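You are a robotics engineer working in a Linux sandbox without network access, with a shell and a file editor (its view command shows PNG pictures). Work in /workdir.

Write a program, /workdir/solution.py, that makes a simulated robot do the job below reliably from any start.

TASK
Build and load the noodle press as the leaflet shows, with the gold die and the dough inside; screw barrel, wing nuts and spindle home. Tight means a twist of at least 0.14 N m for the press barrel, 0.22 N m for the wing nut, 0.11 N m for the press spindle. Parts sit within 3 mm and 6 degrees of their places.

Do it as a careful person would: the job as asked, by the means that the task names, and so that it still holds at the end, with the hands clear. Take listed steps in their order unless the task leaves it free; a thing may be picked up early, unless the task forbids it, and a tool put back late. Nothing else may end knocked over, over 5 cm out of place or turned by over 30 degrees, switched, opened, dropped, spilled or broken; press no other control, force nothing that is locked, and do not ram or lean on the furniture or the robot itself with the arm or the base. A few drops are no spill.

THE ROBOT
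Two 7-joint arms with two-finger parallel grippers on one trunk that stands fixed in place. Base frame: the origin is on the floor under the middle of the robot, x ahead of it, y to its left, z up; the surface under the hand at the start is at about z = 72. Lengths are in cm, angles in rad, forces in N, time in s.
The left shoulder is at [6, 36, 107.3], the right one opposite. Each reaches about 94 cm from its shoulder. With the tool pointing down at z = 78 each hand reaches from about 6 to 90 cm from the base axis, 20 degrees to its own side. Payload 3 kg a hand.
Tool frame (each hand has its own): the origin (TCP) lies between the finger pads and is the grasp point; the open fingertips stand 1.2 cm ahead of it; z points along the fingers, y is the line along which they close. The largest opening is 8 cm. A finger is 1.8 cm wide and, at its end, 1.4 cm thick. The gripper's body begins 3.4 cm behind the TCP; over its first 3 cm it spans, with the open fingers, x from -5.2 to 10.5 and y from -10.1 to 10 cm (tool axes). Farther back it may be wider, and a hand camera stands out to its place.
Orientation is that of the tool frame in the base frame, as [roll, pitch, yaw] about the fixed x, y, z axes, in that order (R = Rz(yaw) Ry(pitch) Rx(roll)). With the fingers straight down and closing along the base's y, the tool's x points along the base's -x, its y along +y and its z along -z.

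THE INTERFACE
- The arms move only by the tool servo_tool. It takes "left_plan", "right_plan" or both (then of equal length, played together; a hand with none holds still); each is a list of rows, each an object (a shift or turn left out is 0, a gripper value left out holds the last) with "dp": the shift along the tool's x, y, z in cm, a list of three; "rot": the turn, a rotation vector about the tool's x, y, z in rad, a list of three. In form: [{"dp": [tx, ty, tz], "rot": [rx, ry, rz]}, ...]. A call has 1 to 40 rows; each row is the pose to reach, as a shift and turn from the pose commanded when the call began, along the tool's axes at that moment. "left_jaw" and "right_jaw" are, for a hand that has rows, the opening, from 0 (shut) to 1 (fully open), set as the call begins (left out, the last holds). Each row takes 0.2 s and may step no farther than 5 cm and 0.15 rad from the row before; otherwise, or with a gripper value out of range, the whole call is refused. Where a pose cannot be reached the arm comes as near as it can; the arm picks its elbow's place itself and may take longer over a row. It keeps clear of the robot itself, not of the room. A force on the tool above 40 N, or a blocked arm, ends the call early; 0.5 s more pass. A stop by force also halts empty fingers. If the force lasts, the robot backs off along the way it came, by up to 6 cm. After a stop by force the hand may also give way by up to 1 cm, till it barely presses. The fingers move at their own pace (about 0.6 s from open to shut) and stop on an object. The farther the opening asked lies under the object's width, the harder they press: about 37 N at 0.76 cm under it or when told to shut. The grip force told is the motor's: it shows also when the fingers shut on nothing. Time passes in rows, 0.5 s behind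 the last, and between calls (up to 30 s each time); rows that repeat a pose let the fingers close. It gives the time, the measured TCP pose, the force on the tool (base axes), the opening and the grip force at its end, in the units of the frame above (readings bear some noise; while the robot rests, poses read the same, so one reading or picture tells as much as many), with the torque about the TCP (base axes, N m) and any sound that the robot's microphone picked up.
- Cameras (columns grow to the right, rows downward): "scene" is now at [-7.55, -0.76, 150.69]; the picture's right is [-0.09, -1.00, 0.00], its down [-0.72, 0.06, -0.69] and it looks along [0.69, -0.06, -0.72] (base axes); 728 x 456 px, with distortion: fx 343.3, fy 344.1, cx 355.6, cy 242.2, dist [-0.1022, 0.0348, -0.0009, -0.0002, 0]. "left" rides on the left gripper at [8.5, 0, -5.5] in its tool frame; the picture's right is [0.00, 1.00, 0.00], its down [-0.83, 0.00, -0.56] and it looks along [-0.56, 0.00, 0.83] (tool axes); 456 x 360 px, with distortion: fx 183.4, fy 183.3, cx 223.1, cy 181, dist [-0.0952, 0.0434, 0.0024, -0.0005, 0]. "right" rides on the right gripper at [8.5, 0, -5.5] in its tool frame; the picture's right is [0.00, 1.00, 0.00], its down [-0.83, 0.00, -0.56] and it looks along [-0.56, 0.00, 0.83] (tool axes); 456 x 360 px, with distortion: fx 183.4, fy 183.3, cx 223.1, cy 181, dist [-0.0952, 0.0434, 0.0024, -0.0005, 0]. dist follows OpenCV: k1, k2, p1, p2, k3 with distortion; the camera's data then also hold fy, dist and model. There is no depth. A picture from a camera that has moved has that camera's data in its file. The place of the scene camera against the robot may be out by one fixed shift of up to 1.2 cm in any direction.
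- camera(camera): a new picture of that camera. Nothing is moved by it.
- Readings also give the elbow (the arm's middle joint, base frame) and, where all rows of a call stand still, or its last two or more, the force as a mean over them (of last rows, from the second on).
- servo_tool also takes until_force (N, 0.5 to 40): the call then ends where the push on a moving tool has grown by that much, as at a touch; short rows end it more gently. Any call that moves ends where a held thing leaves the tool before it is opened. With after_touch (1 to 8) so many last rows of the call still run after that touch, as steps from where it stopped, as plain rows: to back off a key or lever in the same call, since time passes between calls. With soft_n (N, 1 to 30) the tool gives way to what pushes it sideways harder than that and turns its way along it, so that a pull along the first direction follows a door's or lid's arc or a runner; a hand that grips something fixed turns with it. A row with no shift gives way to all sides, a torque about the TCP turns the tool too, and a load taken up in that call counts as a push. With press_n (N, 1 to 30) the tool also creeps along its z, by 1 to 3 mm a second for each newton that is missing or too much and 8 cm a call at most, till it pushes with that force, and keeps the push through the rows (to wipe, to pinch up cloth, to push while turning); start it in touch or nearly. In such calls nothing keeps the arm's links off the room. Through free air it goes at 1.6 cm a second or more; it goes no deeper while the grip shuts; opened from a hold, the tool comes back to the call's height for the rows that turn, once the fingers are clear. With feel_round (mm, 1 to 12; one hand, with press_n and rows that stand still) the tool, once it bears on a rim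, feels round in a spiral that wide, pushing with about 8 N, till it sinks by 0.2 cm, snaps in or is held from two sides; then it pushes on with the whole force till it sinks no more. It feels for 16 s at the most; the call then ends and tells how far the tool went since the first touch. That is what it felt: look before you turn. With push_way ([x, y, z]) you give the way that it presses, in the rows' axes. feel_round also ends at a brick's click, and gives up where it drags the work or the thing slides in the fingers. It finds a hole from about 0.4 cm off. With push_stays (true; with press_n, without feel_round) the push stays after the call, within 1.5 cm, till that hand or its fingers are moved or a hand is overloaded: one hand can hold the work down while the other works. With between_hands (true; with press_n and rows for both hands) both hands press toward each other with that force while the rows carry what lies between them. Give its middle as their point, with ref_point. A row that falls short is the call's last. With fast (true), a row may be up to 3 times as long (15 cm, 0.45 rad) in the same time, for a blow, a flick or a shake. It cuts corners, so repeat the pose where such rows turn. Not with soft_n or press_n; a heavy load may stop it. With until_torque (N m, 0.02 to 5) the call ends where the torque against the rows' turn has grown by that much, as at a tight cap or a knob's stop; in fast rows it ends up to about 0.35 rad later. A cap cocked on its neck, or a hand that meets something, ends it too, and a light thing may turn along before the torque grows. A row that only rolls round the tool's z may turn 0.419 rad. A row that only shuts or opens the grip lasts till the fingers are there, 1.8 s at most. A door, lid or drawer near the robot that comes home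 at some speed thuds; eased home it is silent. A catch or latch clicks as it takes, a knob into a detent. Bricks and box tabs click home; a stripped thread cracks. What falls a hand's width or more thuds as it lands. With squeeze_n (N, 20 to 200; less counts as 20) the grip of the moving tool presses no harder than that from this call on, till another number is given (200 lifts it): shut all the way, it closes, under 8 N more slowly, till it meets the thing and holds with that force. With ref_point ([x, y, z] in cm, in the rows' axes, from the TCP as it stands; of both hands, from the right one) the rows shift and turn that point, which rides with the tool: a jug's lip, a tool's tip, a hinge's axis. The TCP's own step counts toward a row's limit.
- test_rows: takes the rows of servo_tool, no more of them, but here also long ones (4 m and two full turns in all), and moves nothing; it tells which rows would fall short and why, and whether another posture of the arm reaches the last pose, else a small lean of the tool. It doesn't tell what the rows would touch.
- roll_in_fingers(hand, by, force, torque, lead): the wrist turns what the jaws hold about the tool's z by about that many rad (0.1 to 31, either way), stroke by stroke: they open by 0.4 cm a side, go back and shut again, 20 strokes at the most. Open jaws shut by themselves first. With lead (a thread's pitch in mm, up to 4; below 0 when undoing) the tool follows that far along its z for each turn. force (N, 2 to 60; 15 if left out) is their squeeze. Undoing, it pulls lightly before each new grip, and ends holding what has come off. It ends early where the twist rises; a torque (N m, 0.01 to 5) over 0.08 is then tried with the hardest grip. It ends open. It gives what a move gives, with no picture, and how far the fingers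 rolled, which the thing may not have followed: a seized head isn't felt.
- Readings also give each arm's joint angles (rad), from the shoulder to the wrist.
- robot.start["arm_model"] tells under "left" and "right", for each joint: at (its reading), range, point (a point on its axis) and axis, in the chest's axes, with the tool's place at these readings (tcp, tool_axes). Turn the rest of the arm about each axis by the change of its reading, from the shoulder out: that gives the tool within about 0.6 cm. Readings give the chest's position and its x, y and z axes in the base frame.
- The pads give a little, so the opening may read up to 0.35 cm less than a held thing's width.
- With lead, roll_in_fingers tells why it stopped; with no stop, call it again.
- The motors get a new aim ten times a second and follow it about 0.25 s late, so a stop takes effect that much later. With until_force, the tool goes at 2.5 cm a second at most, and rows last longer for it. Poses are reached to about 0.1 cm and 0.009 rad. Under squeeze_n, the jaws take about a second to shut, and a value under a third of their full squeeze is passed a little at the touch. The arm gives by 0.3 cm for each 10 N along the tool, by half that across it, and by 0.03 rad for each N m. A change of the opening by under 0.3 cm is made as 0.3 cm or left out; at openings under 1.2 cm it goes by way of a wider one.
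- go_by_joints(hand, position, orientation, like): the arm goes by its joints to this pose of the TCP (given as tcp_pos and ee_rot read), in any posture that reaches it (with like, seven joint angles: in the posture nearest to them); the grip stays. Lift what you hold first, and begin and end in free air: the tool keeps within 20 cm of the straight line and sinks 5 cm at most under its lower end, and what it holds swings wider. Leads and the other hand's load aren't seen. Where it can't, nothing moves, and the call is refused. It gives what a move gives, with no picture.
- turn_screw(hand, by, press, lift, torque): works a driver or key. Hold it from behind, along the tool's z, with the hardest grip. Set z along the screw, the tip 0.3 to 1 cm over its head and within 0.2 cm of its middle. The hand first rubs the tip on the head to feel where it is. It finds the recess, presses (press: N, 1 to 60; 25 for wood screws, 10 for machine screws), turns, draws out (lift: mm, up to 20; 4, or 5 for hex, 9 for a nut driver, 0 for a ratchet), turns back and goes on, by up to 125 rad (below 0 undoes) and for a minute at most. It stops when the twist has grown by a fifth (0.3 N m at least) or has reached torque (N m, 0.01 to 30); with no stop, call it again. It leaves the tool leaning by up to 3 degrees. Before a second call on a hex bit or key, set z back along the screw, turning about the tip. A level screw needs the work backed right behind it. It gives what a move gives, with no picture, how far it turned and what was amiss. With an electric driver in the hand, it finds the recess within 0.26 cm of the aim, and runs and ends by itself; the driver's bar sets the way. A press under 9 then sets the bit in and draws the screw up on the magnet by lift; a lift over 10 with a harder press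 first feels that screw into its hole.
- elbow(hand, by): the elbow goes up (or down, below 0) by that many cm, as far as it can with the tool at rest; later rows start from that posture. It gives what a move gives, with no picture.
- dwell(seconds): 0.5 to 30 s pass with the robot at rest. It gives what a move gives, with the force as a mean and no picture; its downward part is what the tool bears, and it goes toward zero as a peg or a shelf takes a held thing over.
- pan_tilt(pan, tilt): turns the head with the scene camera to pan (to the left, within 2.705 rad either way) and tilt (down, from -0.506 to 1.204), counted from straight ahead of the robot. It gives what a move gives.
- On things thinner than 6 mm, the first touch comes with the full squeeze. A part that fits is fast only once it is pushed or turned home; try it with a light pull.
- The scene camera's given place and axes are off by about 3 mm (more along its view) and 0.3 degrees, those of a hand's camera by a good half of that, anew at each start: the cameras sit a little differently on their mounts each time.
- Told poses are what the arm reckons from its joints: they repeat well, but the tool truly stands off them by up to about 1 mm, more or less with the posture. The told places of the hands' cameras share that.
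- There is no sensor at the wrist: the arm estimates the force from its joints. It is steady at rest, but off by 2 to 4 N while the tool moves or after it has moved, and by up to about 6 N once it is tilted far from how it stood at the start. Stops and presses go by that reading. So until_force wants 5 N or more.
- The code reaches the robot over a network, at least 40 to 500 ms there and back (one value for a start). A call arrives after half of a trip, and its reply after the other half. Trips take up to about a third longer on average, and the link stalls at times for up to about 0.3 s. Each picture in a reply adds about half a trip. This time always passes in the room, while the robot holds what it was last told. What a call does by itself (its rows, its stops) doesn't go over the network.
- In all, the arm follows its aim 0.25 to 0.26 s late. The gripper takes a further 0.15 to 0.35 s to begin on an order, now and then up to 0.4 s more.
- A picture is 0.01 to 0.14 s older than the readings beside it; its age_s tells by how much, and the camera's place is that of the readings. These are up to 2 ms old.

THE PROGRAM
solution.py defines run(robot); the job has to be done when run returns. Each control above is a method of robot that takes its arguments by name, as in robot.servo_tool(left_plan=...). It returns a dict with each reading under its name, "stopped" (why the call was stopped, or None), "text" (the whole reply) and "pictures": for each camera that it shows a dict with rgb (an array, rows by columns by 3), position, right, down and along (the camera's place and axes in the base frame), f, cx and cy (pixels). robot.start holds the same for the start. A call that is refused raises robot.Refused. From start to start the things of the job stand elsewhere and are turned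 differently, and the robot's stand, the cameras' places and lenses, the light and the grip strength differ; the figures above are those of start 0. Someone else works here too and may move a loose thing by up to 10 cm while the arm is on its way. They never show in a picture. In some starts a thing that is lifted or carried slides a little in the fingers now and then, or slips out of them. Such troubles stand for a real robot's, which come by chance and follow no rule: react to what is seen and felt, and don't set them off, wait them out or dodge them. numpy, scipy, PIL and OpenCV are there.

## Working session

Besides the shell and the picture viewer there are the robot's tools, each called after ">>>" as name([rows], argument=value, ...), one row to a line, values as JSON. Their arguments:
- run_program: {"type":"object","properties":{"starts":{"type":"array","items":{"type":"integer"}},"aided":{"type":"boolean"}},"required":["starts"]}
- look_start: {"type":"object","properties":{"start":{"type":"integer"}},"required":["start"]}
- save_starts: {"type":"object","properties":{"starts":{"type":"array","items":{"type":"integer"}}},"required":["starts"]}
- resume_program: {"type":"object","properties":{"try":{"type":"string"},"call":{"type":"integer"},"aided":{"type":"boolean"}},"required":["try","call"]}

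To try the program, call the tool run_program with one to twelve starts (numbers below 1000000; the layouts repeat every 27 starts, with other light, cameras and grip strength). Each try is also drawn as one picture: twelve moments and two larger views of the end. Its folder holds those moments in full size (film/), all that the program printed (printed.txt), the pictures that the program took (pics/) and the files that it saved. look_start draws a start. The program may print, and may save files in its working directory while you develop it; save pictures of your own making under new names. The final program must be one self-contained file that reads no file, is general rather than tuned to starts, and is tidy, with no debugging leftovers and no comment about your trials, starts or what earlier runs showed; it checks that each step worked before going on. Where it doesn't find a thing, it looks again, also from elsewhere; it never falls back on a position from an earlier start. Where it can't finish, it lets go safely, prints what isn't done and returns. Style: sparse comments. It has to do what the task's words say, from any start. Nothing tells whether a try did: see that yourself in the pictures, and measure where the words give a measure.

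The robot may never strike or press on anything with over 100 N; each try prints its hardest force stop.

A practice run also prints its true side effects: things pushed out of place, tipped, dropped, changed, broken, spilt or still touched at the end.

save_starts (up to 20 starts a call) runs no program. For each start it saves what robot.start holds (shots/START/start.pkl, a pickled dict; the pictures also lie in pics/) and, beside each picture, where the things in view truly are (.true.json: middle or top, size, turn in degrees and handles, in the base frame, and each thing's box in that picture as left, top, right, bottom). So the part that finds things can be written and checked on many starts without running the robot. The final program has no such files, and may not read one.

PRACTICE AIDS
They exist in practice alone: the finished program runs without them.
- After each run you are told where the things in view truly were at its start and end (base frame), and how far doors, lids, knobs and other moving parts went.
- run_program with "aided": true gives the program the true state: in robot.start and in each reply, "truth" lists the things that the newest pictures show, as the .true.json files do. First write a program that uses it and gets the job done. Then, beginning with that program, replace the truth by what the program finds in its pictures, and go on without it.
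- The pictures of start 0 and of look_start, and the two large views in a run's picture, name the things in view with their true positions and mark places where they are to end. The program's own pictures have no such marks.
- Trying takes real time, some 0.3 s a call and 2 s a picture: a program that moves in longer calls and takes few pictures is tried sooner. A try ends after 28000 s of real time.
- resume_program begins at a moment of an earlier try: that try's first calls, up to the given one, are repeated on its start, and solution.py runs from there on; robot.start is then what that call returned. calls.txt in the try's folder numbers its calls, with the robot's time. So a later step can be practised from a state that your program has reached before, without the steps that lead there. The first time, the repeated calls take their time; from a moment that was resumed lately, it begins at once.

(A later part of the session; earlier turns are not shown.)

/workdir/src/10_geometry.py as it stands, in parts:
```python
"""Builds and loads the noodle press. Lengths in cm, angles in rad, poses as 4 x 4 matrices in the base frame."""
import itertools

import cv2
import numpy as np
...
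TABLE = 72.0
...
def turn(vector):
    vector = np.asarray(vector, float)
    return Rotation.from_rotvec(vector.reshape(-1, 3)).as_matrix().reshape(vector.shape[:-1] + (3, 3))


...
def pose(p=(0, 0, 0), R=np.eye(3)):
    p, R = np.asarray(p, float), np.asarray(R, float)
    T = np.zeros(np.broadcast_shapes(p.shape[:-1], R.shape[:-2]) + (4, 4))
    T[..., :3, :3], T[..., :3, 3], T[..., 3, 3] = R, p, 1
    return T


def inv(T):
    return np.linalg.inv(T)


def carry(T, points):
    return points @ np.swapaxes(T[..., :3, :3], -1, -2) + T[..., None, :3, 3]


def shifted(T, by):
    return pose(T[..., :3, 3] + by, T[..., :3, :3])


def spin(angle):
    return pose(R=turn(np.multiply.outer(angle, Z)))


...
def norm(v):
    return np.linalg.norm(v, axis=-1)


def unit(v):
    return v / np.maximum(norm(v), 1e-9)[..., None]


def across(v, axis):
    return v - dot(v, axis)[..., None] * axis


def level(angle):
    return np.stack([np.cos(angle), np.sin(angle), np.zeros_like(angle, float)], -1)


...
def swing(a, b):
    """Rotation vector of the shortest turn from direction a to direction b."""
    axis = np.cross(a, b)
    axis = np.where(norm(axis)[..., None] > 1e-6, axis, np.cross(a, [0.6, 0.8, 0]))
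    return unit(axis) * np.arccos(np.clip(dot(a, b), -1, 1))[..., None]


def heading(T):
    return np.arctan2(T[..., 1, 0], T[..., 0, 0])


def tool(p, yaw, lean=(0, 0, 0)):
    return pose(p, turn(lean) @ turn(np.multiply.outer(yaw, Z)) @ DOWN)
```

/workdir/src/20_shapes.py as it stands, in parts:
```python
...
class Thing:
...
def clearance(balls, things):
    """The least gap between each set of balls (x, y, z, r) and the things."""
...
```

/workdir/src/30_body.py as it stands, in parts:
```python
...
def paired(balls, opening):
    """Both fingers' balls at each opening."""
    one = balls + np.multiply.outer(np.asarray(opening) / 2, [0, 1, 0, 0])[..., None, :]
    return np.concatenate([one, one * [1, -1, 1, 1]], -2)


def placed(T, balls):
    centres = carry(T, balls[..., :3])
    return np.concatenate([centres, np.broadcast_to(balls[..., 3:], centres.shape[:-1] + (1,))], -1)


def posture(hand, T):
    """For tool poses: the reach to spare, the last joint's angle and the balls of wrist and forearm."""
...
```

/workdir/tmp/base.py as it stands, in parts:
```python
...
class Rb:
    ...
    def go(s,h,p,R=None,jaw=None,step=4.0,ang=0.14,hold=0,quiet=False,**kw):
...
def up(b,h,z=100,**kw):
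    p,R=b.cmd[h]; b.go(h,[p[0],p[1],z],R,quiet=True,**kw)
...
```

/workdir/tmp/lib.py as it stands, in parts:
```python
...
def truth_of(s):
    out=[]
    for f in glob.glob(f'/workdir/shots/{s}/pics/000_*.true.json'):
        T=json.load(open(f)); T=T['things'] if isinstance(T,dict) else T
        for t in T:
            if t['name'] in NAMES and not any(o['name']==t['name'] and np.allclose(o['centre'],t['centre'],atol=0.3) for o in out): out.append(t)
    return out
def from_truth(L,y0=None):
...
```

```bash
cd /workdir; python3 - <<'E'
import re
s=open('src/10_geometry.py').read()
s=s.replace("import itertools\n","import itertools\nfrom collections import namedtuple\n")
open('src/10_geometry.py','w').write(s)
E
cat > src/40_planning.py <<'E'
# ---------------------------------------------------------------- choosing grasps and resting places

FIXED = ('board', 'rails', 'block', 'stand')
ROUND = ('cup', 'die', 'barrel', 'dough', 'piston', 'spindle')
SEAT_HEIGHT = {'cup': 2.8, 'bridge': 7.4, 'die': 8.1, 'barrel': 10.5, 'dough': 10.2, 'piston': 13.3, 'yoke': 16.2,
               'nut': 17.85, 'spindle': 18.5}

# axis: the part's axis along which the fingers close (None: across a round part); rise: the TCP above the anchor
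Hold = namedtuple('Hold', 'axis anchor rise width opening use cost', defaults=('', 0))
STANDING_HOLDS = {
    'cup': [Hold(None, (0, 0, 0), 1.0, 5.5, 7.4, 'seat')],
    'bridge': [Hold(Y, (x, 0, 0), 0.6, 5.8, 7.6, '', abs(x)) for x in (0, -2.5, 2.5, -4.5, 4.5)]
    + [Hold(Y, (0, y, 0), 0.65, 1.75, 2.5, 'seat', 8) for y in (-2.03, 2.03)],
    'die': [Hold(None, (0, 0, 0), 1.05, 3.6, 5.2, 'seat')],
    'barrel': [Hold(None, (0, 0, 0), 2.3, 4.0, 6.0, 'seat'), Hold(None, (0, 0, 0), 2.8, 5.3, 7.0, '', 9)],
    'dough': [Hold(None, (0, 0, 0), 1.0, 2.75, 4.6, 'seat')],
    'piston': [Hold(None, (0, 0, 0), 1.5, 1.68, 3.6, 'seat'), Hold(None, (0, 0, 0), 0.0, 3.2, 4.8, '', 4)],
    'yoke': [Hold(Y, (x, 0, 0), 0.8, 3.0, 4.6, 'seat' if abs(x) < 3 else '', abs(x)) for x in (0, -2.5, 2.5, -5, 5)],
    'nut': [Hold(X, (0, 0, 0), 0.85, 3.8, 5.2, 'seat')],
    'spindle': [Hold(None, (0, 0, 2.35), 0.45, 4.2, 6.2, 'seat')],
}
LYING_HOLDS = {
    'cup': [Hold(None, (0, 0, 0.6), 0.2, 5.3, 7.4, 'tip up')],
    'bridge': [Hold(Z, (x, 0, -0.3), 2.0, 1.0, 3.0) for x in (-3.5, 3.5)],
    'die': [Hold(None, (0, 0, 0.3), 0.2, 3.6, 5.2, 'tip up')],
    'barrel': [Hold(None, (0, 0, 1.2), 0.2, 4.0, 6.2, 'tip up')],
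    'dough': [Hold(None, (0, 0, 0.4), 0.1, 2.75, 4.6, 'tip up')],
    'piston': [Hold(None, (0, 0, 1.0), 0.1, 1.68, 3.8, 'tip up'), Hold(None, (0, 0, -0.7), 0.2, 3.2, 4.8, '', 2)],
    'yoke': [Hold(Z, (0, 0, 0), 1.0, 1.2, 3.2)],
    'nut': [Hold(Z, (0, 0, -0.25), 0.0, 1.56, 4.0), Hold(X, (0, 0, 0.75), 0.0, 3.7, 5.2, 'tip up', 3)],
    'spindle': [Hold(None, (0, 0, 2.45), 0.1, 4.2, 6.2, 'tip up', 1), Hold(None, (0, 0, 0.3), 0.4, 1.0, 3.4),
                Hold(Z, (0, 0, 2.35), 1.95, 1.6, 3.8, '', 6)],
}
Grasp = namedtuple('Grasp', 'hand T hold opening in_hand cost')
Move = namedtuple('Move', 'grasp place cost')


def standing(part):
    return abs(part.up[2]) > 0.7


def floor_height(points, world):
    """The height of the table, board or stand base under each point."""
    height = np.full(points.shape[:-1], TABLE)
    for thing in world:
        if thing.kind in ('board', 'stand'):
            plate = thing.shape.solids[0]
            local = carry(plate.to_local @ inv(thing.T), points)
            top = carry(thing.T, plate.corners)[:, 2].max()
            height = np.where((np.abs(local[..., :2]) < plate.half[:2] + 0.1).all(-1), np.maximum(height, top), height)
    return height


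def tip_room(T, openings, world):
    tips = np.concatenate([placed(T, paired(TIPS, o))[..., :3] for o in openings], -2)
    return (tips[..., 2] - floor_height(tips, world)).min(-1)


def bulk(hand, T):
    spare, _, arm = posture(hand, T)
    return spare, np.concatenate([placed(T, PALM), arm], -2)


def room(balls, world):
    """Clearance from the things, the table and the leaflet behind the board."""
    to_table = (balls[..., 2] - balls[..., 3]).min(-1) - TABLE
    to_leaflet = 97 - (balls[..., 0] + balls[..., 3]).max(-1)
    return np.minimum.reduce([clearance(balls, world), to_table, to_leaflet])


def strain(hand, T, opening, world):
    """How awkward each tool pose is; infinite where it is out of reach or touches something."""
    cost = np.full(len(T), np.inf)
    spare, balls = bulk(hand, T)
    ok = np.flatnonzero(spare > 0)
    if len(ok):
        gap = room(balls[ok], world)
        fingers = placed(T[ok], paired(FINGER, np.broadcast_to(opening, len(T))[ok]))
        play = clearance(fingers, [t for t in world if t.kind != 'board'])
        cost[ok] = np.where((gap < 0.3) | (play < 0.05), np.inf,
                            5 * (1.5 - gap).clip(0) + 25 * (0.8 - gap).clip(0) + 12 * (0.6 - play).clip(0)
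                            + 2 * (2 - spare[ok]).clip(0))
    return cost


def grasp_poses(part, hold, pitches, turn_step, twists=(0,), backs=(0,)):
    """Tool poses for one hold, with the twist of the fingers against the part, the pitch and the shortfall."""
    axis = part.T[:3, 2]
    upward = axis * np.sign(axis[2]) if standing(part) else Z
    if hold.axis is None and standing(part):
        closings, twists = unit(across(level(np.arange(0, 2 * np.pi - 0.01, turn_step)), upward)), (0,)
    else:
        along = np.cross(Z, axis) if hold.axis is None else part.T[:3, :3] @ hold.axis
        closings = np.outer([1, -1], unit(across(along, upward)))
    index, twist, pitch, back = (a.ravel() for a in np.meshgrid(range(len(closings)), twists, pitches, backs))
    y = np.einsum('nij,nj->ni', turn(np.outer(twist, Z)), closings[index])
    z = np.einsum('nij,nj->ni', turn(y * pitch[:, None]), -unit(across(Z, y)))
    p = carry(part.T, np.array([hold.anchor], float)) + hold.rise * upward - back[:, None] * unit(across(z, Z))
    return pose(p, np.stack([np.cross(y, z), y, z], -1)), twist, pitch, back


def grasps(part, world, hands, use=None, fine=False):
    """The workable grasps of a part, best first. With use, only those for seating it or for tipping it up."""
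    found = []
    for hold in (STANDING_HOLDS if standing(part) else LYING_HOLDS)[part.kind]:
        if use and hold.use != use:
            continue
        pitches = np.radians([0] if use == 'seat' else [-51, -47, -43, 43, 47, 51] if use else
                             np.arange(-50, 51, 2.5 if fine else 12.5))
        twists = np.radians(np.arange(-45, 46, 3)) if fine and part.kind in ('nut', 'spindle') else (0,)
        T, twist, pitch, back = grasp_poses(part, hold, pitches, np.radians(3 if fine else 15), twists,
                                            (0, 0.5) if fine else (0,))
        opening = np.minimum(hold.opening + 1.5 * np.abs(twist), 8)
        lift = (0.08 - tip_room(T, (opening, hold.width), world)).clip(0)
        T[:, 2, 3] += lift
        lowest_tip = placed(T, paired(TIPS, hold.width))[..., 2].min(-1)
        middle = carry(part.T, np.array([hold.anchor], float))[0, 2] + max(0, hold.rise - 1.1)
        too_high = (lowest_tip - middle + 0.3).clip(0)
        base = hold.cost + 4 * np.abs(pitch) * (use != 'tip up') + 14 * np.abs(twist) + 8 * back + 3 * lift + 15 * too_high
        wanted = too_high < 0.55
        if use == 'tip up':
            wanted &= T[:, :3, 2] @ part.T[:3, 2] < 0
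        keep = np.flatnonzero(wanted)
        anchor = carry(part.T, np.array([hold.anchor], float))[0]
        for hand in hands:
            cost = base[keep] + strain(hand, T[keep], opening[keep], world)
            for i in np.argsort(cost)[:40]:
                if np.isfinite(cost[i]):
                    k = keep[i]
                    gripped = pose(anchor) @ spin(twist[k]) @ pose(-anchor) @ part.T
                    found.append(Grasp(hand, T[k], hold, opening[k], inv(T[k]) @ gripped, cost[i]))
    for grasp in sorted(found, key=lambda g: g.cost):
        way = shifted(grasp.T, np.outer([0, 1.2, 2.5, 5], Z))
        fingers = placed(way, paired(FINGER, grasp.opening))
        own = min(clearance(placed(way, PALM), [part]).min(), clearance(fingers, [part]).min() + 0.25)
        if own > 0.1 and np.isfinite(strain(grasp.hand, way[1:], grasp.opening, world)).all():
            yield grasp


def seats(kind, stand, stud=0.0):
    """The poses in which a part sits right on the stand."""
    turns = np.array([0, np.pi]) if kind in ('bridge', 'yoke') else np.arange(48) * np.pi / 24
    return stand.T @ pose([stud, 0, SEAT_HEIGHT[kind]]) @ spin(turns)


def finished_press(stand):
    return [Thing(kind, seats(kind, stand)[0]) for kind in ('cup', 'bridge', 'barrel', 'yoke')]


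def seat_strain(hand, in_hand, opening, targets, world):
    T = targets @ inv(in_hand)
    return T, np.max([strain(hand, shifted(T, h * Z), opening + 0.8, world) for h in (0.7, 4, 9)], 0)


def resting_poses(part, world, upright):
    """Where the part could be put down: poses by place and heading, and a cost for each."""
    headings = spin(np.arange(24) * np.pi / 12)
    R = part.T[:3, :3]
    if upright:
        R = turn(swing(R[:, 2], Z if part.up[2] > -0.7 else -Z)) @ R
        headings = headings @ spin(-heading(R))
    if part.kind == 'spindle' and upright:
        block = next(t for t in world if t.kind == 'block')
        return shifted(headings @ pose(R=R), block.p + 4.0 * Z)[None], np.zeros((1, 24))
    board = next(t for t in world if t.kind == 'board')
    grid = np.array([(x, y, 0) for x in np.arange(-29, 29.1, 1.45) for y in np.arange(-12.5, 7, 1.3)])
    spots = carry(board.T, grid) - (part.shape.corners @ R.T)[:, 2].min() * Z
    others = [t for t in world if t is not board]
    spots = spots[clearance(np.c_[spots, np.full(len(spots), 2.4)][:, None], others) > 0]
    poses = shifted(headings @ pose(R=R), spots[:, None])
    outline = carry(poses[:, :1] if part.kind in ROUND and upright else poses, part.shape.hull)
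    edge = (board.shape.solids[0].half[:2] - np.abs(carry(inv(board.T), outline))[..., :2]).min((-1, -2))
    gap = clearance(np.concatenate([outline, np.full(outline.shape[:-1] + (1,), 0.2)], -1), others)
    overhang = 3.5 if part.kind in ('bridge', 'yoke') else -0.8
    cost = np.where((gap < 0.5) | (edge < -overhang), np.inf, 3 * (2.5 - gap).clip(0) + 2 * (1.5 - edge).clip(0))
    cost = np.broadcast_to(cost + 0.08 * norm(spots - part.p)[:, None], poses.shape[:2])
    usable = np.isfinite(cost).any(1)
    return poses[usable], cost[usable]


def next_strain(part, poses, world, hands, use):
    """How awkward the following grasp would be, were the part to rest in each of these poses."""
    sample = Thing(part.kind, poses[0, 0])
    flat = poses.reshape(-1, 4, 4)
    best = np.full(len(flat), np.inf)
    for hold in (STANDING_HOLDS if standing(sample) else LYING_HOLDS)[part.kind]:
        if hold.use != use or abs(hold.anchor[0]) > 0:
            continue
        T = grasp_poses(sample, hold, np.radians([-47, 47] if use == 'tip up' else [0]), np.pi)[0]
        T[:, 2, 3] += (0.08 - tip_room(T, (hold.width,), world)).clip(0)
        for one in T:
            if use == 'seat' or one[:3, 2] @ sample.T[:3, 2] < 0 < one[2, 0] + 1e-6:
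                for hand in hands:
                    best = np.minimum(best, strain(hand, flat @ inv(sample.T) @ one, hold.opening, world))
    best = best.reshape(poses.shape[:2])
    return np.broadcast_to(best.min(1, keepdims=True), best.shape) if part.kind in ROUND and standing(sample) else best


def place_strain(grasp, poses, wanted, world, slants):
    """Tool poses that put the held part down, maybe slanted toward how it was picked up, and how awkward each is."""
    cost, best = np.full(wanted.shape, np.inf), np.zeros(poses.shape)
    for slant in slants:
        T = poses[wanted] @ inv(grasp.in_hand)
        lean = swing(T[:, :3, 2], -Z)
        ease = turn(unit(lean) * np.minimum(norm(lean), slant)[:, None])
        centre = poses[wanted][:, :3, 3]
        T = pose(centre + 0.7 * slant * Z, ease) @ pose(-centre) @ T
        drop = (0.03 - tip_room(T, (grasp.opening, grasp.hold.width), world)).clip(0)
        T[:, 2, 3] += drop
        here = (strain(grasp.hand, T, grasp.opening, world) + 3 * norm(lean) + 16 * slant
                + np.where(drop > 0.7, np.inf, 10 * drop))
        better = here < cost[wanted]
        index = tuple(i[better] for i in np.nonzero(wanted))
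        cost[index], best[index] = here[better], T[better]
    return best, cost


def plan_move(part, world, options, upright, follow, future=()):
    """The best way to put the part down elsewhere. follow: the hands and the use of the grasp that is to come next."""
    options = list(itertools.islice(options, 200))
    poses, cost = resting_poses(part, list(world) + list(future), upright) if options else ([], None)
    if not len(poses):
        return None
    if follow:
        cost = cost + next_strain(part, poses, list(world) + list(future), *follow)
    slants = (0, 0.13, 0.26) if upright and part.kind != 'spindle' else (0,)
    best, tried = None, []
    for grasp in options:
        if best and (grasp.cost > best.cost - 3 or len(tried) >= 5) or len(tried) >= 12:
            break
        if any(g.hand == grasp.hand and g.hold is grasp.hold and g.T[2, :3] @ grasp.T[2, :3] > 0.998
               and (part.kind in ROUND and standing(part) or g.T[:3, 1] @ grasp.T[:3, 1] > 0.9) for g in tried):
            continue
        tried.append(grasp)
        near = posture(grasp.hand, poses @ inv(grasp.in_hand))[0] > -1
        ranked = np.where(near, cost, np.inf)
        wanted = np.isfinite(ranked) & (ranked <= np.sort(ranked, None)[:400][-1])
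        if wanted.any():
            T, total = place_strain(grasp, poses, wanted, world, slants)
            roll = posture(grasp.hand, T[wanted])[1] - posture(grasp.hand, grasp.T)[1]
            total[wanted] += cost[wanted] + grasp.cost + 0.8 * np.abs(roll)
            i = np.unravel_index(total.argmin(), total.shape)
            if np.isfinite(total[i]) and (best is None or total[i] < best.cost):
                best = Move(grasp, T[i], total[i])
    return best


def any_grasps(part, world):
    coarse = list(itertools.islice(grasps(part, world, SIDES), 60))
    if coarse and coarse[0].cost < 12:
        return coarse
    return sorted(coarse + list(itertools.islice(grasps(part, world, SIDES, fine=True), 60)), key=lambda g: g.cost)


def seating_hands(kind, targets, world):
    """The hands that can seat this kind of part."""
    sample = Thing(kind, targets[0])
    hold = next(h for h in STANDING_HOLDS[kind] if h.use == 'seat')
    in_hands = inv(grasp_poses(sample, hold, [0], np.pi)[0]) @ sample.T
    costs = {hand: min(seat_strain(hand, g, hold.width, targets, world)[1].min() for g in in_hands) for hand in SIDES}
    return [hand for hand in SIDES if np.isfinite(costs[hand]) and costs[hand] < min(costs.values()) + 3]


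def plan_step(part, world, hands, targets, future=()):
    """The next thing to do with a part: a grasp to seat it (no place), or a move that brings that nearer."""
    if part.up[2] > 0.997 and targets is not None:
        for grasp in itertools.islice(grasps(part, world, hands, 'seat'), 12):
            if grasp.cost < 22 and np.isfinite(seat_strain(grasp.hand, grasp.in_hand, grasp.hold.width, targets, world)[1]).any():
                return Move(grasp, None, grasp.cost)
    if part.up[2] > 0.7:
        options, upright, follow = any_grasps(part, world), True, (hands, 'seat')
    elif part.up[2] < -0.7 or part.kind in ('bridge', 'yoke'):
        return None
    else:
        move = plan_move(part, world, grasps(part, world, SIDES, 'tip up'), True, (hands, 'seat'), future)
        if move and move.cost < 45:
            return move
        options, upright, follow = any_grasps(part, world), False, (hands, 'tip up')
    return (plan_move(part, world, options, upright, follow, future)
            or plan_move(part, world, options, upright, (list(SIDES), follow[1]), future))


E
cat > tmp/plantest.py <<'E'
import sys; sys.path.insert(0,'/workdir/tmp')
from lib import *
import time
def fmt(T): return '(%.0f,%.0f t%.0f)'%(T[0,3],T[1,3],np.degrees(np.arccos(np.clip(-T[2,2],-1,1))))
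def settle(part,mv,W):
    T=mv.place@mv.grasp.in_hand
    if T[2,2]>0.7:
        T[:3,:3]=turn(swing(T[:3,2],Z))@T[:3,:3]
    if part.kind=='spindle' and T[2,2]>0.7: T[2,3]=73.9+0.0+2
    else: T[2,3]+=72.6-carry(T,part.shape.corners)[:,2].min()
    part.T=T
for s in (map(int,sys.argv[1:]) if sys.argv[1:] else range(27)):
    W=from_truth(truth_of(s)); stand=[t for t in W if t.kind=='stand'][0]
    t0=time.time(); out=[]
    nuts=sorted([t for t in W if t.kind=='nut'],key=lambda t:t.p[1])
    for kind in ('cup','bridge','die','barrel','dough','piston','yoke','nut','nut','spindle'):
        stud=0
        if kind=='nut':
            if not nuts: continue
            stud=POST if len(nuts)==2 else -POST; part=nuts.pop(0)
        else:
            part=[t for t in W if t.kind==kind]
            if not part: out.append(kind+' MISSING'); continue
            part=part[0]
        tg=seats(kind,stand,stud); others=[t for t in W if t is not part]
        hands=seating_hands(kind,tg,[t for t in others if not(kind in('dough','piston') and t.kind in('dough',))])
        o=kind+'['+''.join(h[0] for h in hands)+']'
        for k in range(4):
            mv=plan_step(part,others,hands,tg)
            if mv is None: o+=' NONE'+fmt(part.T); break
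            if mv.place is None: o+=' '+mv.grasp.hand[0].upper()+'%.0f'%mv.cost; break
            o+=' '+mv.grasp.hand[0]+fmt(mv.grasp.T)+fmt(mv.place)+'%.0f'%mv.cost
            settle(part,mv,W)
        part.T=tg[0]; out.append(o)
    print(s,'y0',stand.p[1],'%.0fs'%(time.time()-t0),' | '.join(out),flush=True)
E
python3 tmp/plantest.py 0 3 16
```

```text
0 y0 2.0 40s cup[l] L1 | bridge[rl] l(82,24 t0)(63,1 t0)3 r(63,1 t0)(63,1 t0)0 r(63,1 t0)(63,1 t0)0 r(63,1 t0)(63,1 t0)0 | die[l] l(87,12 t20)(67,8 t20)11 L1 | barrel[l] r(66,-31 t3)(63,-17 t13)2 L2 | dough[] r(86,-14 t25)(75,-20 t25)4 r(75,-20 t0)(75,-20 t0)1 r(75,-20 t0)(75,-20 t0)1 r(75,-20 t0)(75,-20 t0)1 | piston[l] r(75,-12 t12)(66,-12 t12)2 L2 | yoke[l] L0 | nut[r] r(65,14 t43)(64,15 t32)14 R0 | nut[l] l(57,17 t47)(63,12 t28)20 L0 | spindle[] r(89,-30 t25)(67,-24 t25)11 r(67,-24 t0)(67,-24 t0)0 r(67,-24 t0)(67,-24 t0)0 r(67,-24 t0)(67,-24 t0)0
3 y0 -3.0 37s cup[r] R1 | bridge[rl] l(82,18 t25)(68,-22 t25)14 r(68,-22 t0)(70,-20 t0)0 r(70,-20 t0)(70,-20 t0)0 r(70,-20 t0)(70,-20 t0)0 | die[r] R7 | barrel[r] r(56,-27 t9)(63,-28 t2)1 R2 | dough[] r(85,-39 t12)(75,-32 t12)3 r(75,-32 t0)(75,-32 t0)1 r(75,-32 t0)(75,-32 t0)1 r(75,-32 t0)(75,-32 t0)1 | piston[r] r(61,-36 t5)(62,-31 t18)1 R2 | yoke[r] r(65,13 t24)(62,6 t12)8 R0 | nut[r] r(69,-11 t12)(67,-31 t12)9 r(67,-31 t47)(70,-31 t28)13 R0 | nut[l] r(62,-4 t0)(62,4 t0)3 l(61,4 t47)(62,5 t28)12 L0 | spindle[] r(61,-12 t0)(63,-11 t0)0 r(63,-11 t0)(63,-11 t0)0 r(63,-11 t0)(63,-11 t0)0 r(63,-11 t0)(63,-11 t0)0
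16 y0 -8.0 31s cup[r] R1 | bridge[r] l(82,14 t12)(62,-5 t12)7 r(62,-5 t0)(62,-5 t0)1 r(62,-5 t0)(62,-5 t0)1 r(62,-5 t0)(62,-5 t0)1 | die[r] R1 | barrel[r] R2 | dough[] r(68,-16 t0)(67,-17 t0)1 r(67,-17 t0)(67,-17 t0)1 r(67,-17 t0)(67,-17 t0)1 r(67,-17 t0)(67,-17 t0)1 | piston[r] R2 | yoke[r] l(73,14 t0)(63,4 t0)1 R0 | nut[r] r(70,-24 t51)(68,-24 t24)29 R0 | nut[] r(70,7 t0)(63,7 t0)4 r(63,7 t0)(63,7 t0)1 r(63,7 t0)(63,7 t0)1 r(63,7 t0)(63,7 t0)1 | spindle[r] r(90,-45 t25)(72,-29 t25)14 r(72,-29 t47)(82,-34 t43)4 R0
```

```bash
cd /workdir; python3 - <<'E'
s=open('src/40_planning.py').read()
a=s.index('def grasps(part'); 
s=s[:a]+'''def grasps(part, world, hands, use=None, fine=False):
    """The workable grasps of a part, best first. With use, only those for seating it or for tipping it up."""
    found = []
    for hold in (STANDING_HOLDS if standing(part) else LYING_HOLDS)[part.kind]:
        if hold.use != use and (use or hold.pinch):
            continue
        pitches = np.radians([0] if use == 'seat' else [-51, -47, -43, 43, 47, 51] if use else
                             np.arange(-50, 51, 2.5 if fine else 12.5))
        twists = np.radians(np.arange(-45, 46, 3)) if fine and part.kind in ('nut', 'spindle') else (0,)
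        T, twist, pitch, back = grasp_poses(part, hold, pitches, np.radians(3 if fine else 15), twists,
                                            (0, 0.5) if fine else (0,))
        opening = np.minimum(hold.opening + 1.5 * np.abs(twist), 8)
        lift = (0.08 - tip_room(T, (opening, hold.width), world)).clip(0)
        T[:, 2, 3] += lift
        anchor = carry(part.T, np.array([hold.anchor], float))[0]
        lowest_tip = placed(T, paired(TIPS, hold.width))[..., 2].min(-1)
        too_high = (lowest_tip - anchor[2] - max(0, hold.rise - 1.1) + 0.3).clip(0)
        base = hold.cost + 4 * np.abs(pitch) * (not use) + 14 * np.abs(twist) + 8 * back + 3 * lift + 15 * too_high
        keep = np.flatnonzero((too_high < 0.55) & ((use != 'tip up') | (T[:, :3, 2] @ part.T[:3, 2] < 0)))
        for hand in hands:
            cost = base[keep] + strain(hand, T[keep], opening[keep], world)
            order = np.argsort(cost)[:min(40, np.isfinite(cost).sum())]
            if not len(order):
                continue
            way = shifted(T[keep[order], None], np.outer([0, 1.2, 2.5, 5], Z))
            wide = np.repeat(opening[keep[order], None], 4, 1)
            free = np.isfinite(strain(hand, way.reshape(-1, 4, 4), wide.ravel(), world)).reshape(-1, 4)
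            free &= clearance(placed(way, PALM), [part]) > 0.1
            free &= hold.pinch | (clearance(placed(way, paired(FINGER, wide)), [part]) > -0.1)
            for i in order[free.all(1)]:
                k = keep[i]
                gripped = pose(anchor) @ spin(twist[k]) @ pose(-anchor) @ part.T
                found.append(Grasp(hand, T[k], hold, opening[k], inv(T[k]) @ gripped, cost[i]))
    return sorted(found, key=lambda g: g.cost)


def any_grasps(part, world):
    found = grasps(part, world, SIDES)
    if not found or found[0].cost > 12:
        found = sorted(found + grasps(part, world, SIDES, fine=True), key=lambda g: g.cost)
    return found


def seats(kind, stand, stud=0.0):
    """The poses in which a part sits right on the stand."""
    turns = np.array([0, np.pi]) if kind in BARS else np.arange(48) * np.pi / 24
    return stand.T @ pose([stud, 0, SEAT_HEIGHT[kind]]) @ spin(turns)


def finished_press(stand):
    return [Thing(kind, seats(kind, stand)[0]) for kind in ('cup', 'bridge', 'barrel', 'yoke')]


def seat_strain(hand, in_hand, width, targets, world):
    """How awkward it is to bring the held part down to each target, as far as the fingers go."""
    T = targets @ inv(in_hand)
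    things = [t for t in world if t.kind not in ('cup', 'die', 'barrel', 'dough', 'piston') or norm(t.p - targets[0, :3, 3]) > 8]
    rise = np.clip(95 - T[0, 2, 3], 1, 9)
    return np.max([strain(hand, shifted(T, h * Z), width + 0.8, things) for h in (0.7, rise / 2, rise)], 0)


def seating_hands(kind, targets, world):
    """The hands that can best seat this kind of part."""
    sample = Thing(kind, targets[0])
    costs = dict.fromkeys(SIDES, np.inf)
    for hold, hand in itertools.product([h for h in STANDING_HOLDS[kind] if h.use == 'seat'], SIDES):
        for T in grasp_poses(sample, hold, [0], np.pi)[0]:
            costs[hand] = min(costs[hand], seat_strain(hand, inv(T) @ sample.T, hold.width, targets, world).min())
    return [hand for hand in SIDES if costs[hand] < min(costs.values()) + 3]


def resting_poses(part, world, upright):
    """Where the part could be put down, and a cost for each pose."""
    headings = spin(np.arange(24) * np.pi / 12)
    R = part.T[:3, :3]
    if upright:
        R = turn(swing(R[:, 2], Z)) @ R
        headings = headings @ spin(-heading(R))
    if part.kind == 'spindle' and upright:
        block = next(t for t in world if t.kind == 'block')
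        return shifted(headings @ pose(R=R), block.p + 4.0 * Z), np.zeros(24)
    board = next(t for t in world if t.kind == 'board')
    others = [t for t in world if t is not board]
    grid = np.array([(x, y, 0) for x in np.arange(-29, 29.1, 1.45) for y in np.arange(-12.5, 7, 1.3)])
    spots = carry(board.T, grid) - (part.shape.corners @ R.T)[:, 2].min() * Z
    spots = spots[clearance(np.c_[spots, np.full(len(spots), 2.0)][:, None], others) > 0]
    poses = shifted(headings @ pose(R=R), spots[:, None])
    hull = part.shape.hull[::2]
    outline = carry(poses[:, :1] if part.kind in ROUND and upright else poses, hull[(hull @ R.T)[:, 2] < 1.5])
    edge = (board.shape.solids[0].half[:2] - np.abs(carry(inv(board.T), outline))[..., :2]).min((-1, -2))
    gap = clearance(np.concatenate([outline, np.full(outline.shape[:-1] + (1,), 0.4)], -1), others)
    overhang = 3.5 if part.kind in BARS else -0.8
    cost = np.where((gap < 0.4) | (edge < -overhang), np.inf, 3 * (2.4 - gap).clip(0) + 2 * (1.5 - edge).clip(0))
    cost = np.broadcast_to(cost + 0.08 * norm(spots - part.p)[:, None], poses.shape[:2])
    return poses[np.isfinite(cost)], cost[np.isfinite(cost)]


def following_grasps(kind, T, use, world):
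    """The grasps for this use on a part resting at T, in the part's frame, with their openings."""
    sample, found = Thing(kind, T), []
    for hold in (STANDING_HOLDS if standing(sample) else LYING_HOLDS)[kind]:
        if hold.use == use and hold.anchor[0] == 0:
            G = grasp_poses(sample, hold, np.radians([-47, 47] if use == 'tip up' else [0]), np.pi / 2)[0]
            G[:, 2, 3] += (0.08 - tip_room(G, (hold.width,), [t for t in world if t.kind == 'board'])).clip(0)
            found += [(inv(T) @ g, hold.opening) for g in G if use == 'seat' or g[:3, 2] @ T[:3, 2] < 0 < g[2, 0]]
    return found


def place_strain(grasp, poses, world, slants):
    """Tool poses that put the held part down, if need be slanted toward how it was taken, and how awkward each is."""
    cost, best = np.full(len(poses), np.inf), poses.copy()
    level_poses, centre = poses @ inv(grasp.in_hand), poses[:, :3, 3]
    lean = swing(level_poses[:, :3, 2], -Z)
    for slant in slants:
        T = pose(centre + 0.7 * slant * Z, turn(unit(lean) * slant)) @ pose(-centre) @ level_poses
        drop = (0.03 - tip_room(T, (grasp.opening, grasp.hold.width), world)).clip(0)
        T[:, 2, 3] += drop
        here = strain(grasp.hand, T, grasp.opening, world) + 16 * slant + np.where(drop > 0.7, np.inf, 10 * drop)
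        best[here < cost], cost = T[here < cost], np.minimum(cost, here)
        if np.min(cost) < 2:
            break
    return best, cost + 3 * norm(lean)


def plan_move(part, world, options, upright, follow=None, future=()):
    """The best way to put the part down elsewhere. follow: the hands and the use of the grasp that is to come next."""
    later = [*world, *future]
    poses, base = resting_poses(part, later, upright) if options else ([], None)
    if not len(poses):
        return None
    nexts = list(itertools.product(follow[0], following_grasps(part.kind, poses[0], follow[1], world))) if follow else []
    if nexts:
        near = np.any([posture(hand, poses @ G)[0] > 0.5 for hand, (G, _) in nexts], 0)
        poses, base = poses[near], base[near]
    slants = (0, 0.13, 0.26) if upright and part.kind != 'spindle' else (0,)
    best, tried, after = None, [], np.full(len(poses), np.nan if nexts else 0.0)
    for grasp in options:
        if not len(poses) or len(tried) >= 10 or best and (grasp.cost > best.cost - 4 or len(tried) >= 4):
            break
        if any(g.hand == grasp.hand and g.hold is grasp.hold and g.T[2, :3] @ grasp.T[2, :3] > 0.995
               and (part.kind in ROUND and standing(part) or g.T[:3, 1] @ grasp.T[:3, 1] > 0.9) for g in tried):
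            continue
        tried.append(grasp)
        spare, roll, _ = posture(grasp.hand, poses @ inv(grasp.in_hand))
        cost = grasp.cost + base + 0.8 * np.abs(roll - posture(grasp.hand, grasp.T)[1])
        order = np.flatnonzero(spare > -1)[np.argsort(cost[spare > -1])][:1500]
        for batch in np.split(order, range(150, len(order), 300)):
            if not len(batch) or best and cost[batch[0]] > best.cost - 4:
                break
            new = batch[np.isnan(after[batch])]
            if len(new):
                after[new] = np.min([strain(hand, poses[new] @ G, opening, later) for hand, (G, opening) in nexts], 0)
            batch = batch[np.isfinite(after[batch])]
            if len(batch):
                T, total = place_strain(grasp, poses[batch], world, slants)
                total += cost[batch] + after[batch]
                if total.min() < (best.cost if best else np.inf):
                    best = Move(grasp, T[total.argmin()], total.min())
    return best


def plan_step(part, world, hands, targets, future=()):
    """The next thing to do with a part: a grasp to seat it (no place), or a move that brings that nearer."""
    if part.up[2] > 0.997 and targets is not None:
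        for grasp in grasps(part, world, hands, 'seat')[:12]:
            if grasp.cost < 22 and np.isfinite(seat_strain(grasp.hand, grasp.in_hand, grasp.hold.width, targets, world)).any():
                return Move(grasp, None, grasp.cost)
    if part.up[2] < -0.7 or part.kind in BARS and not standing(part):
        return None
    if standing(part):
        upright, use = True, 'seat'
    else:
        move = plan_move(part, world, grasps(part, world, SIDES, 'tip up'), True, (hands, 'seat'), future)
        if move and move.cost < 30:
            return move
        upright, use = False, 'tip up'
    options = any_grasps(part, world)
    return (plan_move(part, world, options, upright, (hands, use), future)
            or plan_move(part, world, options, upright, (list(SIDES), use), future))


'''
s=s.replace("SEAT_HEIGHT = {","BARS = ('bridge', 'yoke')\nSEAT_HEIGHT = {")
s=s.replace("'axis anchor rise width opening use cost', defaults=('', 0))","'axis anchor rise width opening use cost pinch', defaults=('', 0, False))")
s=s.replace("1.75, 2.5, 'seat', 8) for y","1.75, 2.5, 'seat', 0, True) for y")
open('src/40_planning.py','w').write(s)
E
python3 tmp/plantest.py 0 3 16
```

```text
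0 y0 2.0 6s cup[l] L1 | bridge[rl] L0 | die[l] l(87,12 t20)(67,8 t20)11 L1 | barrel[l] r(66,-31 t3)(63,-17 t13)2 L2 | dough[l] r(86,-14 t25)(67,-11 t25)5 L1 | piston[l] r(75,-12 t12)(66,-12 t12)2 L2 | yoke[l] L0 | nut[r] r(65,14 t43)(64,13 t32)14 R0 | nut[l] l(57,17 t43)(66,6 t32)20 L0 | spindle[l] r(89,-30 t25)(71,-18 t25)12 r(71,-18 t0)(71,-18 t0)0 r(71,-18 t0)(71,-18 t0)0 r(71,-18 t0)(71,-18 t0)0
3 y0 -3.0 4s cup[r] R1 | bridge[rl] L0 | die[r] R7 | barrel[r] r(56,-27 t9)(63,-28 t2)1 R2 | dough[r] R4 | piston[r] r(61,-36 t5)(61,-31 t18)1 R2 | yoke[r] r(65,13 t24)(62,6 t12)8 R0 | nut[r] r(69,-11 t12)(64,-22 t12)10 r(64,-22 t43)(62,-22 t32)16 R0 | nut[l] r(62,-4 t0)(62,0 t0)5 l(61,-1 t43)(62,0 t32)15 L0 | spindle[r] r(60,-10 t43)(82,-29 t47)4 R0
16 y0 -8.0 5s cup[r] R1 | bridge[r] l(82,14 t25)(63,-7 t25)9 R0 | die[r] R1 | barrel[r] R2 | dough[r] R1 | piston[r] R2 | yoke[r] l(73,14 t0)(63,4 t0)1 R0 | nut[r] r(70,-24 t51)(76,-30 t24)29 R0 | nut[r] r(69,7 t43)(62,9 t32)16 R0 | spindle[r] r(90,-45 t50)(69,-34 t50)14 r(69,-34 t43)(82,-34 t47)4 R0
```

```bash
cd /workdir; (python3 tmp/plantest.py $(seq 0 13) > tmp/p1.txt &  python3 tmp/plantest.py $(seq 14 26) > tmp/p2.txt; wait); cat tmp/p1.txt tmp/p2.txt | python3 -c "
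import sys,re
for l in sys.stdin:
    parts=l.strip().split(' | '); head=' '.join(parts[0].split()[:4])
    parts[0]=' '.join(parts[0].split()[4:])
    moves=sum(len(re.findall(r' [rl]\(',p)) for p in parts)
    bad=[p[:110] for p in parts if 'NONE' in p or 'MISS' in p or '[]' in p or len(re.findall(r' [rl]\(',p))>2 or any(int(x)>24 for x in re.findall(r'[\)RL](\d+)',p))]
    print(head,moves,' | '.join(bad))
"
```

```text
0 y0 2.0 5s 10 spindle[l] r(89,-30 t25)(71,-18 t25)12 r(71,-18 t0)(71,-18 t0)0 r(71,-18 t0)(71,-18 t0)0 r(71,-18 t0)(71,-18 t
1 y0 -3.0 4s 5 nut[l] NONE(89,6 t90)
2 y0 -3.0 5s 6 nut[r] NONE(87,-9 t90)
3 y0 -3.0 4s 8 
4 y0 -8.0 4s 7 barrel[r] NONE(89,-12 t168) | nut[r] NONE(87,-4 t90)
5 y0 -8.0 6s 8 cup[r] NONE(89,-13 t168)
6 y0 -3.0 5s 6 
7 y0 -8.0 3s 6 nut[r] NONE(90,-9 t90)
8 y0 2.0 5s 9 yoke[l] NONE(90,14 t172) | nut[r] r(75,-17 t43)(66,-7 t32)25 R0 | spindle[l] r(85,-15 t12)(73,-20 t13)6 r(73,-20 t0)(73,-20 t0)0 r(73,-20 t0)(73,-20 t0)0 r(73,-20 t0)(73,-20 t0
9 y0 -3.0 3s 7 
10 y0 -3.0 8s 10 nut[r] r(59,-36 t0)(62,-32 t0)6 r(62,-32 t0)(62,-32 t0)1 r(62,-32 t0)(62,-32 t0)1 r(62,-32 t0)(62,-32 t0)1
11 y0 -3.0 5s 7 die[r] NONE(87,4 t180)
12 y0 -13.0 4s 7 
13 y0 -3.0 4s 8 
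14 y0 -3.0 5s 7 
15 y0 -3.0 7s 7 spindle[r] NONE(88,-9 t90)
16 y0 -8.0 5s 6 nut[r] r(70,-24 t51)(76,-30 t24)29 R0
17 y0 -8.0 4s 6 
18 y0 -3.0 7s 9 nut[r] r(56,-23 t0)(61,-22 t0)6 r(61,-22 t0)(61,-22 t0)1 r(61,-22 t0)(61,-22 t0)1 r(61,-22 t0)(61,-22 t0)1
19 y0 -3.0 3s 5 nut[r] NONE(87,-12 t90) | nut[l] l(90,12 t38)(67,8 t38)25 l(67,9 t43)(66,7 t32)15 L0
20 y0 -3.0 8s 8 die[r] NONE(64,14 t180)
21 y0 -3.0 5s 6 spindle[r] NONE(87,-7 t90)
22 y0 2.0 5s 11 spindle[l] r(86,-26 t12)(71,-18 t13)4 r(71,-18 t0)(71,-18 t0)1 r(71,-18 t0)(71,-18 t0)1 r(71,-18 t0)(71,-18 t0
23 y0 -3.0 4s 6 die MISSING
24 y0 -8.0 3s 5 nut[r] NONE(86,-8 t90)
25 y0 -3.0 6s 8 
26 y0 -8.0 6s 9 dough[r] NONE(88,-11 t180)
```

```bash
cd /workdir; python3 - <<'E'
s=open('src/40_planning.py').read()
s=s.replace("def grasps(part, world, hands, use=None, fine=False):","def grasps(part, world, hands, use=None, fine=False, most=40):")
s=s.replace("[:min(40, np.isfinite(cost).sum())]","[:min(most, np.isfinite(cost).sum())]")
s+='''def stand_strain(stand):
    """How hard it is for the right hand to work over the stand's middle, and for either hand over its studs."""
    def spare(hand, x, z):
        return posture(hand, tool(carry(stand.T, np.array([[x, 0, z]]))[0], 0.0))[0]

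    studs = min(max(spare(hand, x, 21) for hand in SIDES) for x in (-POST, POST))
    return 25 * max(0, 1.0 - spare('right', 0, 23.5)) + 25 * max(0, 0.45 - studs)


def plan_shift(stand, home, world, part=None):
    """Plans to lift the stand by one post and slide it, so that it is in reach and the part can be grasped."""
    others = [t for t in world if t is not stand]
    options = grasps(part, [t for t in others if t is not part], SIDES, fine=True, most=700) if part else []
    balls = np.array([bulk(g.hand, g.T)[1] for g in options[:1500]])
    base = np.array([g.cost for g in options[:1500]])
    rim = stand.shape.hull[stand.shape.hull[:, 2] < 1.3]
    loose = [t for t in others if t.kind != 'board']

    def rim_gap(T):
        return clearance(placed(T, np.c_[rim, np.zeros(len(rim))])[None], loose)[0]

    def worth(T):
        moved = Thing('stand', T)
        cost = stand_strain(moved) + 6 * max(0, norm(T[:3, 3] - home) - 4.6)
        if part:
            gap = clearance(balls, [moved]) if len(balls) else np.zeros(0)
            cost += np.min(base + 5 * (1.5 - gap).clip(0) + 25 * (0.9 - gap).clip(0) + 30 * (gap < 0.4), initial=99)
        return cost

    best, least = None, worth(stand.T) - 3
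    for end in (-1, 1):
        post, pivot = carry(stand.T, np.array([[end * POST, 0, 15.2], [-end * 10, 0, 15.2]]))
        T = tool(post, np.arange(24) * np.pi / 12)
        grips = [(strain(hand, T, 3.2, others) + np.abs(posture(hand, T)[1] + 0.8) * 0.3, hand) for hand in SIDES]
        costs, hand = min(grips, key=lambda g: g[0].min())
        for dx, dy in itertools.product((0, -2, -4, -6), np.arange(-6, 6.1, 1.0)) if np.isfinite(costs.min()) else ():
            step = np.array([dx, dy, 0.0])
            motion = pose(post + step, turn(swing(unit(post - pivot), unit(post + step - pivot)))) @ pose(-post)
            grip = T[costs.argmin()]
            if rim_gap(motion @ stand.T) < min(0.5, rim_gap(stand.T) - 0.1) or posture(hand, motion @ grip)[0] < 0.3:
                continue
            cost = worth(motion @ stand.T) + 0.4 * abs(dy) + 1.2 * abs(dx)
            if cost < least:
                best, least = Move(Grasp(hand, grip, None, 3.2, inv(grip) @ stand.T, 0), motion @ grip, cost), cost
    return best


'''
open('src/40_planning.py','w').write(s)
E
cat > tmp/shifttest.py <<'E'
import sys; sys.path.insert(0,'/workdir/tmp')
from lib import *
import time
for s in (map(int,sys.argv[1:])):
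    W=from_truth(truth_of(s)); stand=[t for t in W if t.kind=='stand'][0]; home=stand.p.copy()
    for part in [t for t in W if t.kind not in FIXED+('bridge','ribbon die') and t.p[0]>80 and abs(t.p[1]-stand.p[1])<20]+[None]:
        for k in range(3):
            t0=time.time()
            if part:
                g=any_grasps(part,[t for t in W if t is not part]); c=g[0].cost if g else 99
                if c<16: print(s,part.kind,part.p.round(0),'ok %.0f'%c); break
            else:
                c=stand_strain(stand)
                if c<3: break
            mv=plan_shift(stand,home,W,part)
            if mv is None: print(s,part and part.kind,'no shift, cost %.0f'%c); break
            stand.T=mv.place@mv.grasp.in_hand
            print(s,part and (part.kind,part.p.round(0)),'cost %.0f'%c,'shift',mv.grasp.hand,mv.grasp.T[:2,3].round(0),(mv.place-mv.grasp.T)[:2,3].round(1),'-> %.0f'%mv.cost,'off',(stand.p-home)[:2].round(1),'%.1fs'%(time.time()-t0))
        if part: W.remove(part)
E
python3 tmp/shifttest.py 0 1 2 4 5 7 8 > tmp/p1.txt & python3 tmp/shifttest.py 11 13 15 19 21 22 24 25 26 > tmp/p2.txt; wait; cat tmp/p1.txt tmp/p2.txt
```

```text
0 die [87. 12. 73.] ok 6
0 dough [ 86. -14.  74.] ok 2
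0 None cost 50 shift right [78. -5.] [-2. -2.] -> 3 off [-1.3 -2. ] 0.3s
1 ('nut', array([89.,  6., 73.])) cost 99 shift left [78.  4.] [-2. -3.] -> 21 off [-1.  -2.9] 0.7s
1 nut no shift, cost 17
2 ('nut', array([87., -9., 73.])) cost 99 shift right [ 78. -10.] [-4.  2.] -> 17 off [-2.2  1.8] 3.3s
2 nut [87. -9. 73.] ok 10
2 spindle [ 91. -16.  73.] ok 11
4 ('barrel', array([ 89., -12.,  75.])) cost 99 shift right [78. -1.] [ 0. -4.] -> 8 off [-0. -4.] 5.5s
4 barrel [ 89. -12.  75.] ok 8
4 ('nut', array([87., -4., 73.])) cost 99 shift right [77. -5.] [-2.  5.] -> 21 off [-1.4  1. ] 1.6s
4 nut [87. -4. 73.] ok 15
5 ('cup', array([ 89., -13.,  74.])) cost 99 shift right [78. -1.] [ 0. -5.] -> 11 off [-0. -5.] 2.3s
5 cup [ 89. -13.  74.] ok 6
7 barrel [ 85. -24.  76.] ok 1
7 ('nut', array([90., -9., 73.])) cost 99 shift right [78. -1.] [-2. -4.] -> 25 off [-0.9 -3.9] 1.0s
7 nut no shift, cost 19
8 ('yoke', array([90., 14., 73.])) cost 99 shift right [78. -5.] [-6.  2.] -> 107 off [-3.4  1.5] 0.3s
8 yoke no shift, cost 99
8 spindle [ 85. -15.  74.] ok 2
11 ('die', array([87.,  4., 73.])) cost 99 shift left [78.  4.] [-4. -3.] -> 12 off [-2.1 -2.7] 1.6s
11 die [87.  4. 73.] ok 8
11 barrel [ 89. -15.  75.] ok 4
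11 nut [ 82. -20.  73.] ok 7
13 die [89. 15. 73.] ok 15
15 barrel [ 84. -22.  76.] ok 1
15 ('spindle', array([88., -9., 74.])) cost 28 shift right [ 78. -10.] [-4.  0.] -> 13 off [-2.4 -0.2] 4.0s
15 spindle [88. -9. 74.] ok 11
19 nut no shift, cost 29
19 ('nut', array([ 87., -12.,  73.])) cost 32 shift right [ 78. -10.] [-2.  1.] -> 17 off [-1.1  0.9] 2.2s
19 nut [ 87. -12.  73.] ok 14
21 ('spindle', array([87., -7., 74.])) cost 99 shift left [78.  4.] [-6.  0.] -> 50 off [-3.7  0.4] 2.9s
21 spindle no shift, cost 40
22 None cost 50 shift right [78. -5.] [-2. -2.] -> 3 off [-1.3 -2. ] 0.2s
24 ('nut', array([86., -8., 73.])) cost 27 shift right [78. -1.] [-2. -2.] -> 18 off [-1.1 -1.9] 3.2s
24 nut [86. -8. 73.] ok 14
25 spindle [ 82. -16.  74.] ok 1
26 ('dough', array([ 88., -11.,  74.])) cost 99 shift right [78. -1.] [ 0. -4.] -> 6 off [-0. -4.] 2.7s
26 dough [ 88. -11.  74.] ok 5
```

```bash
cd /workdir; python3 - <<'E'
s=open('src/40_planning.py').read()
s=s.replace("if fine and part.kind in ('nut', 'spindle') else (0,)","if fine and part.kind in ('nut', 'spindle', 'yoke') else (0,)")
s=s.replace("abs(x)) for x in (0, -2.5, 2.5, -5, 5)],","abs(x)) for x in (0, -2.5, 2.5, -5, 5, -7, 7)],")
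s=s.replace("itertools.product((0, -2, -4, -6), np.arange(-6, 6.1, 1.0))","itertools.product((0, -2, -4, -6), np.arange(-9, 9.1, 1.0))")
s=s.replace("6 * max(0, norm(T[:3, 3] - home) - 4.6)","np.clip(6 * (norm(T[:3, 3] - home) - 4.6), 0, 6 if part else 30)")
open('src/40_planning.py','w').write(s)
E
cat > tmp/t.py <<'E'
import sys; sys.path.insert(0,'/workdir/tmp')
from lib import *
def d(g): return (g.hand,g.T[:3,3].round(1),'z',g.T[:3,2].round(2),'y',g.T[:3,1].round(2),g.hold.anchor,round(g.cost,1),round(g.opening,1))
W=from_truth(truth_of(8)); part=[t for t in W if t.kind=='yoke'][0]
O=[t for t in W if t is not part and t.kind not in('bridge','die')]
for g in any_grasps(part,O)[:3]: print(d(g))
W=from_truth(truth_of(21)); part=[t for t in W if t.kind=='spindle'][0]
O=[t for t in W if t is not part and t.kind not in('stand',)]
print(part.T.round(2))
for g in any_grasps(part,O)[:3]: print(d(g))
E
python3 tmp/t.py; python3 tmp/shifttest.py 1 7 21
```

```text
('left', array([89.7, 16.7, 74.2]), 'z', array([ 0.46, -0.57, -0.68]), 'y', array([-0.78, -0.63,  0.  ]), (2.5, 0, 0), np.float64(34.9), np.float64(5.8))
('left', array([89.7, 16.7, 74.2]), 'z', array([ 0.44, -0.55, -0.71]), 'y', array([-0.78, -0.63,  0.  ]), (2.5, 0, 0), np.float64(36.4), np.float64(5.8))
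('left', array([90. , 16.3, 74.2]), 'z', array([ 0.48, -0.6 , -0.64]), 'y', array([-0.78, -0.63,  0.  ]), (2.5, 0, 0), np.float64(38.0), np.float64(5.8))
[[ 3.00e-02  0.00e+00 -1.00e+00  8.72e+01]
 [-1.00e+00  0.00e+00 -3.00e-02 -7.10e+00]
 [ 0.00e+00  1.00e+00  0.00e+00  7.45e+01]
 [ 0.00e+00  0.00e+00  0.00e+00  1.00e+00]]
('right', array([84.8, -7.2, 74.6]), 'z', array([ 0.42,  0.01, -0.91]), 'y', array([ 0.03, -1.  ,  0.  ]), (0, 0, 2.45), np.float64(4.6), np.float64(6.2))
('right', array([84.8, -7.2, 74.6]), 'z', array([ 0.42,  0.01, -0.91]), 'y', array([-0.03,  1.  ,  0.  ]), (0, 0, 2.45), np.float64(4.6), np.float64(6.2))
('right', array([86.9, -7.1, 74.9]), 'z', array([ 0.42,  0.01, -0.91]), 'y', array([ 0.03, -1.  ,  0.  ]), (0, 0, 0.3), np.float64(5.4), np.float64(3.4))
1 ('nut', array([89.,  6., 73.])) cost 99 shift left [78.  4.] [-2. -3.] -> 21 off [-1.  -2.9] 0.9s
1 nut no shift, cost 17
7 barrel [ 85. -24.  76.] ok 1
7 ('nut', array([90., -9., 73.])) cost 99 shift right [78. -1.] [-2. -4.] -> 25 off [-0.9 -3.9] 1.0s
7 nut no shift, cost 19
21 ('spindle', array([87., -7., 74.])) cost 99 shift left [78.  4.] [-6.  0.] -> 50 off [-3.7  0.4] 3.0s
21 spindle no shift, cost 40
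```

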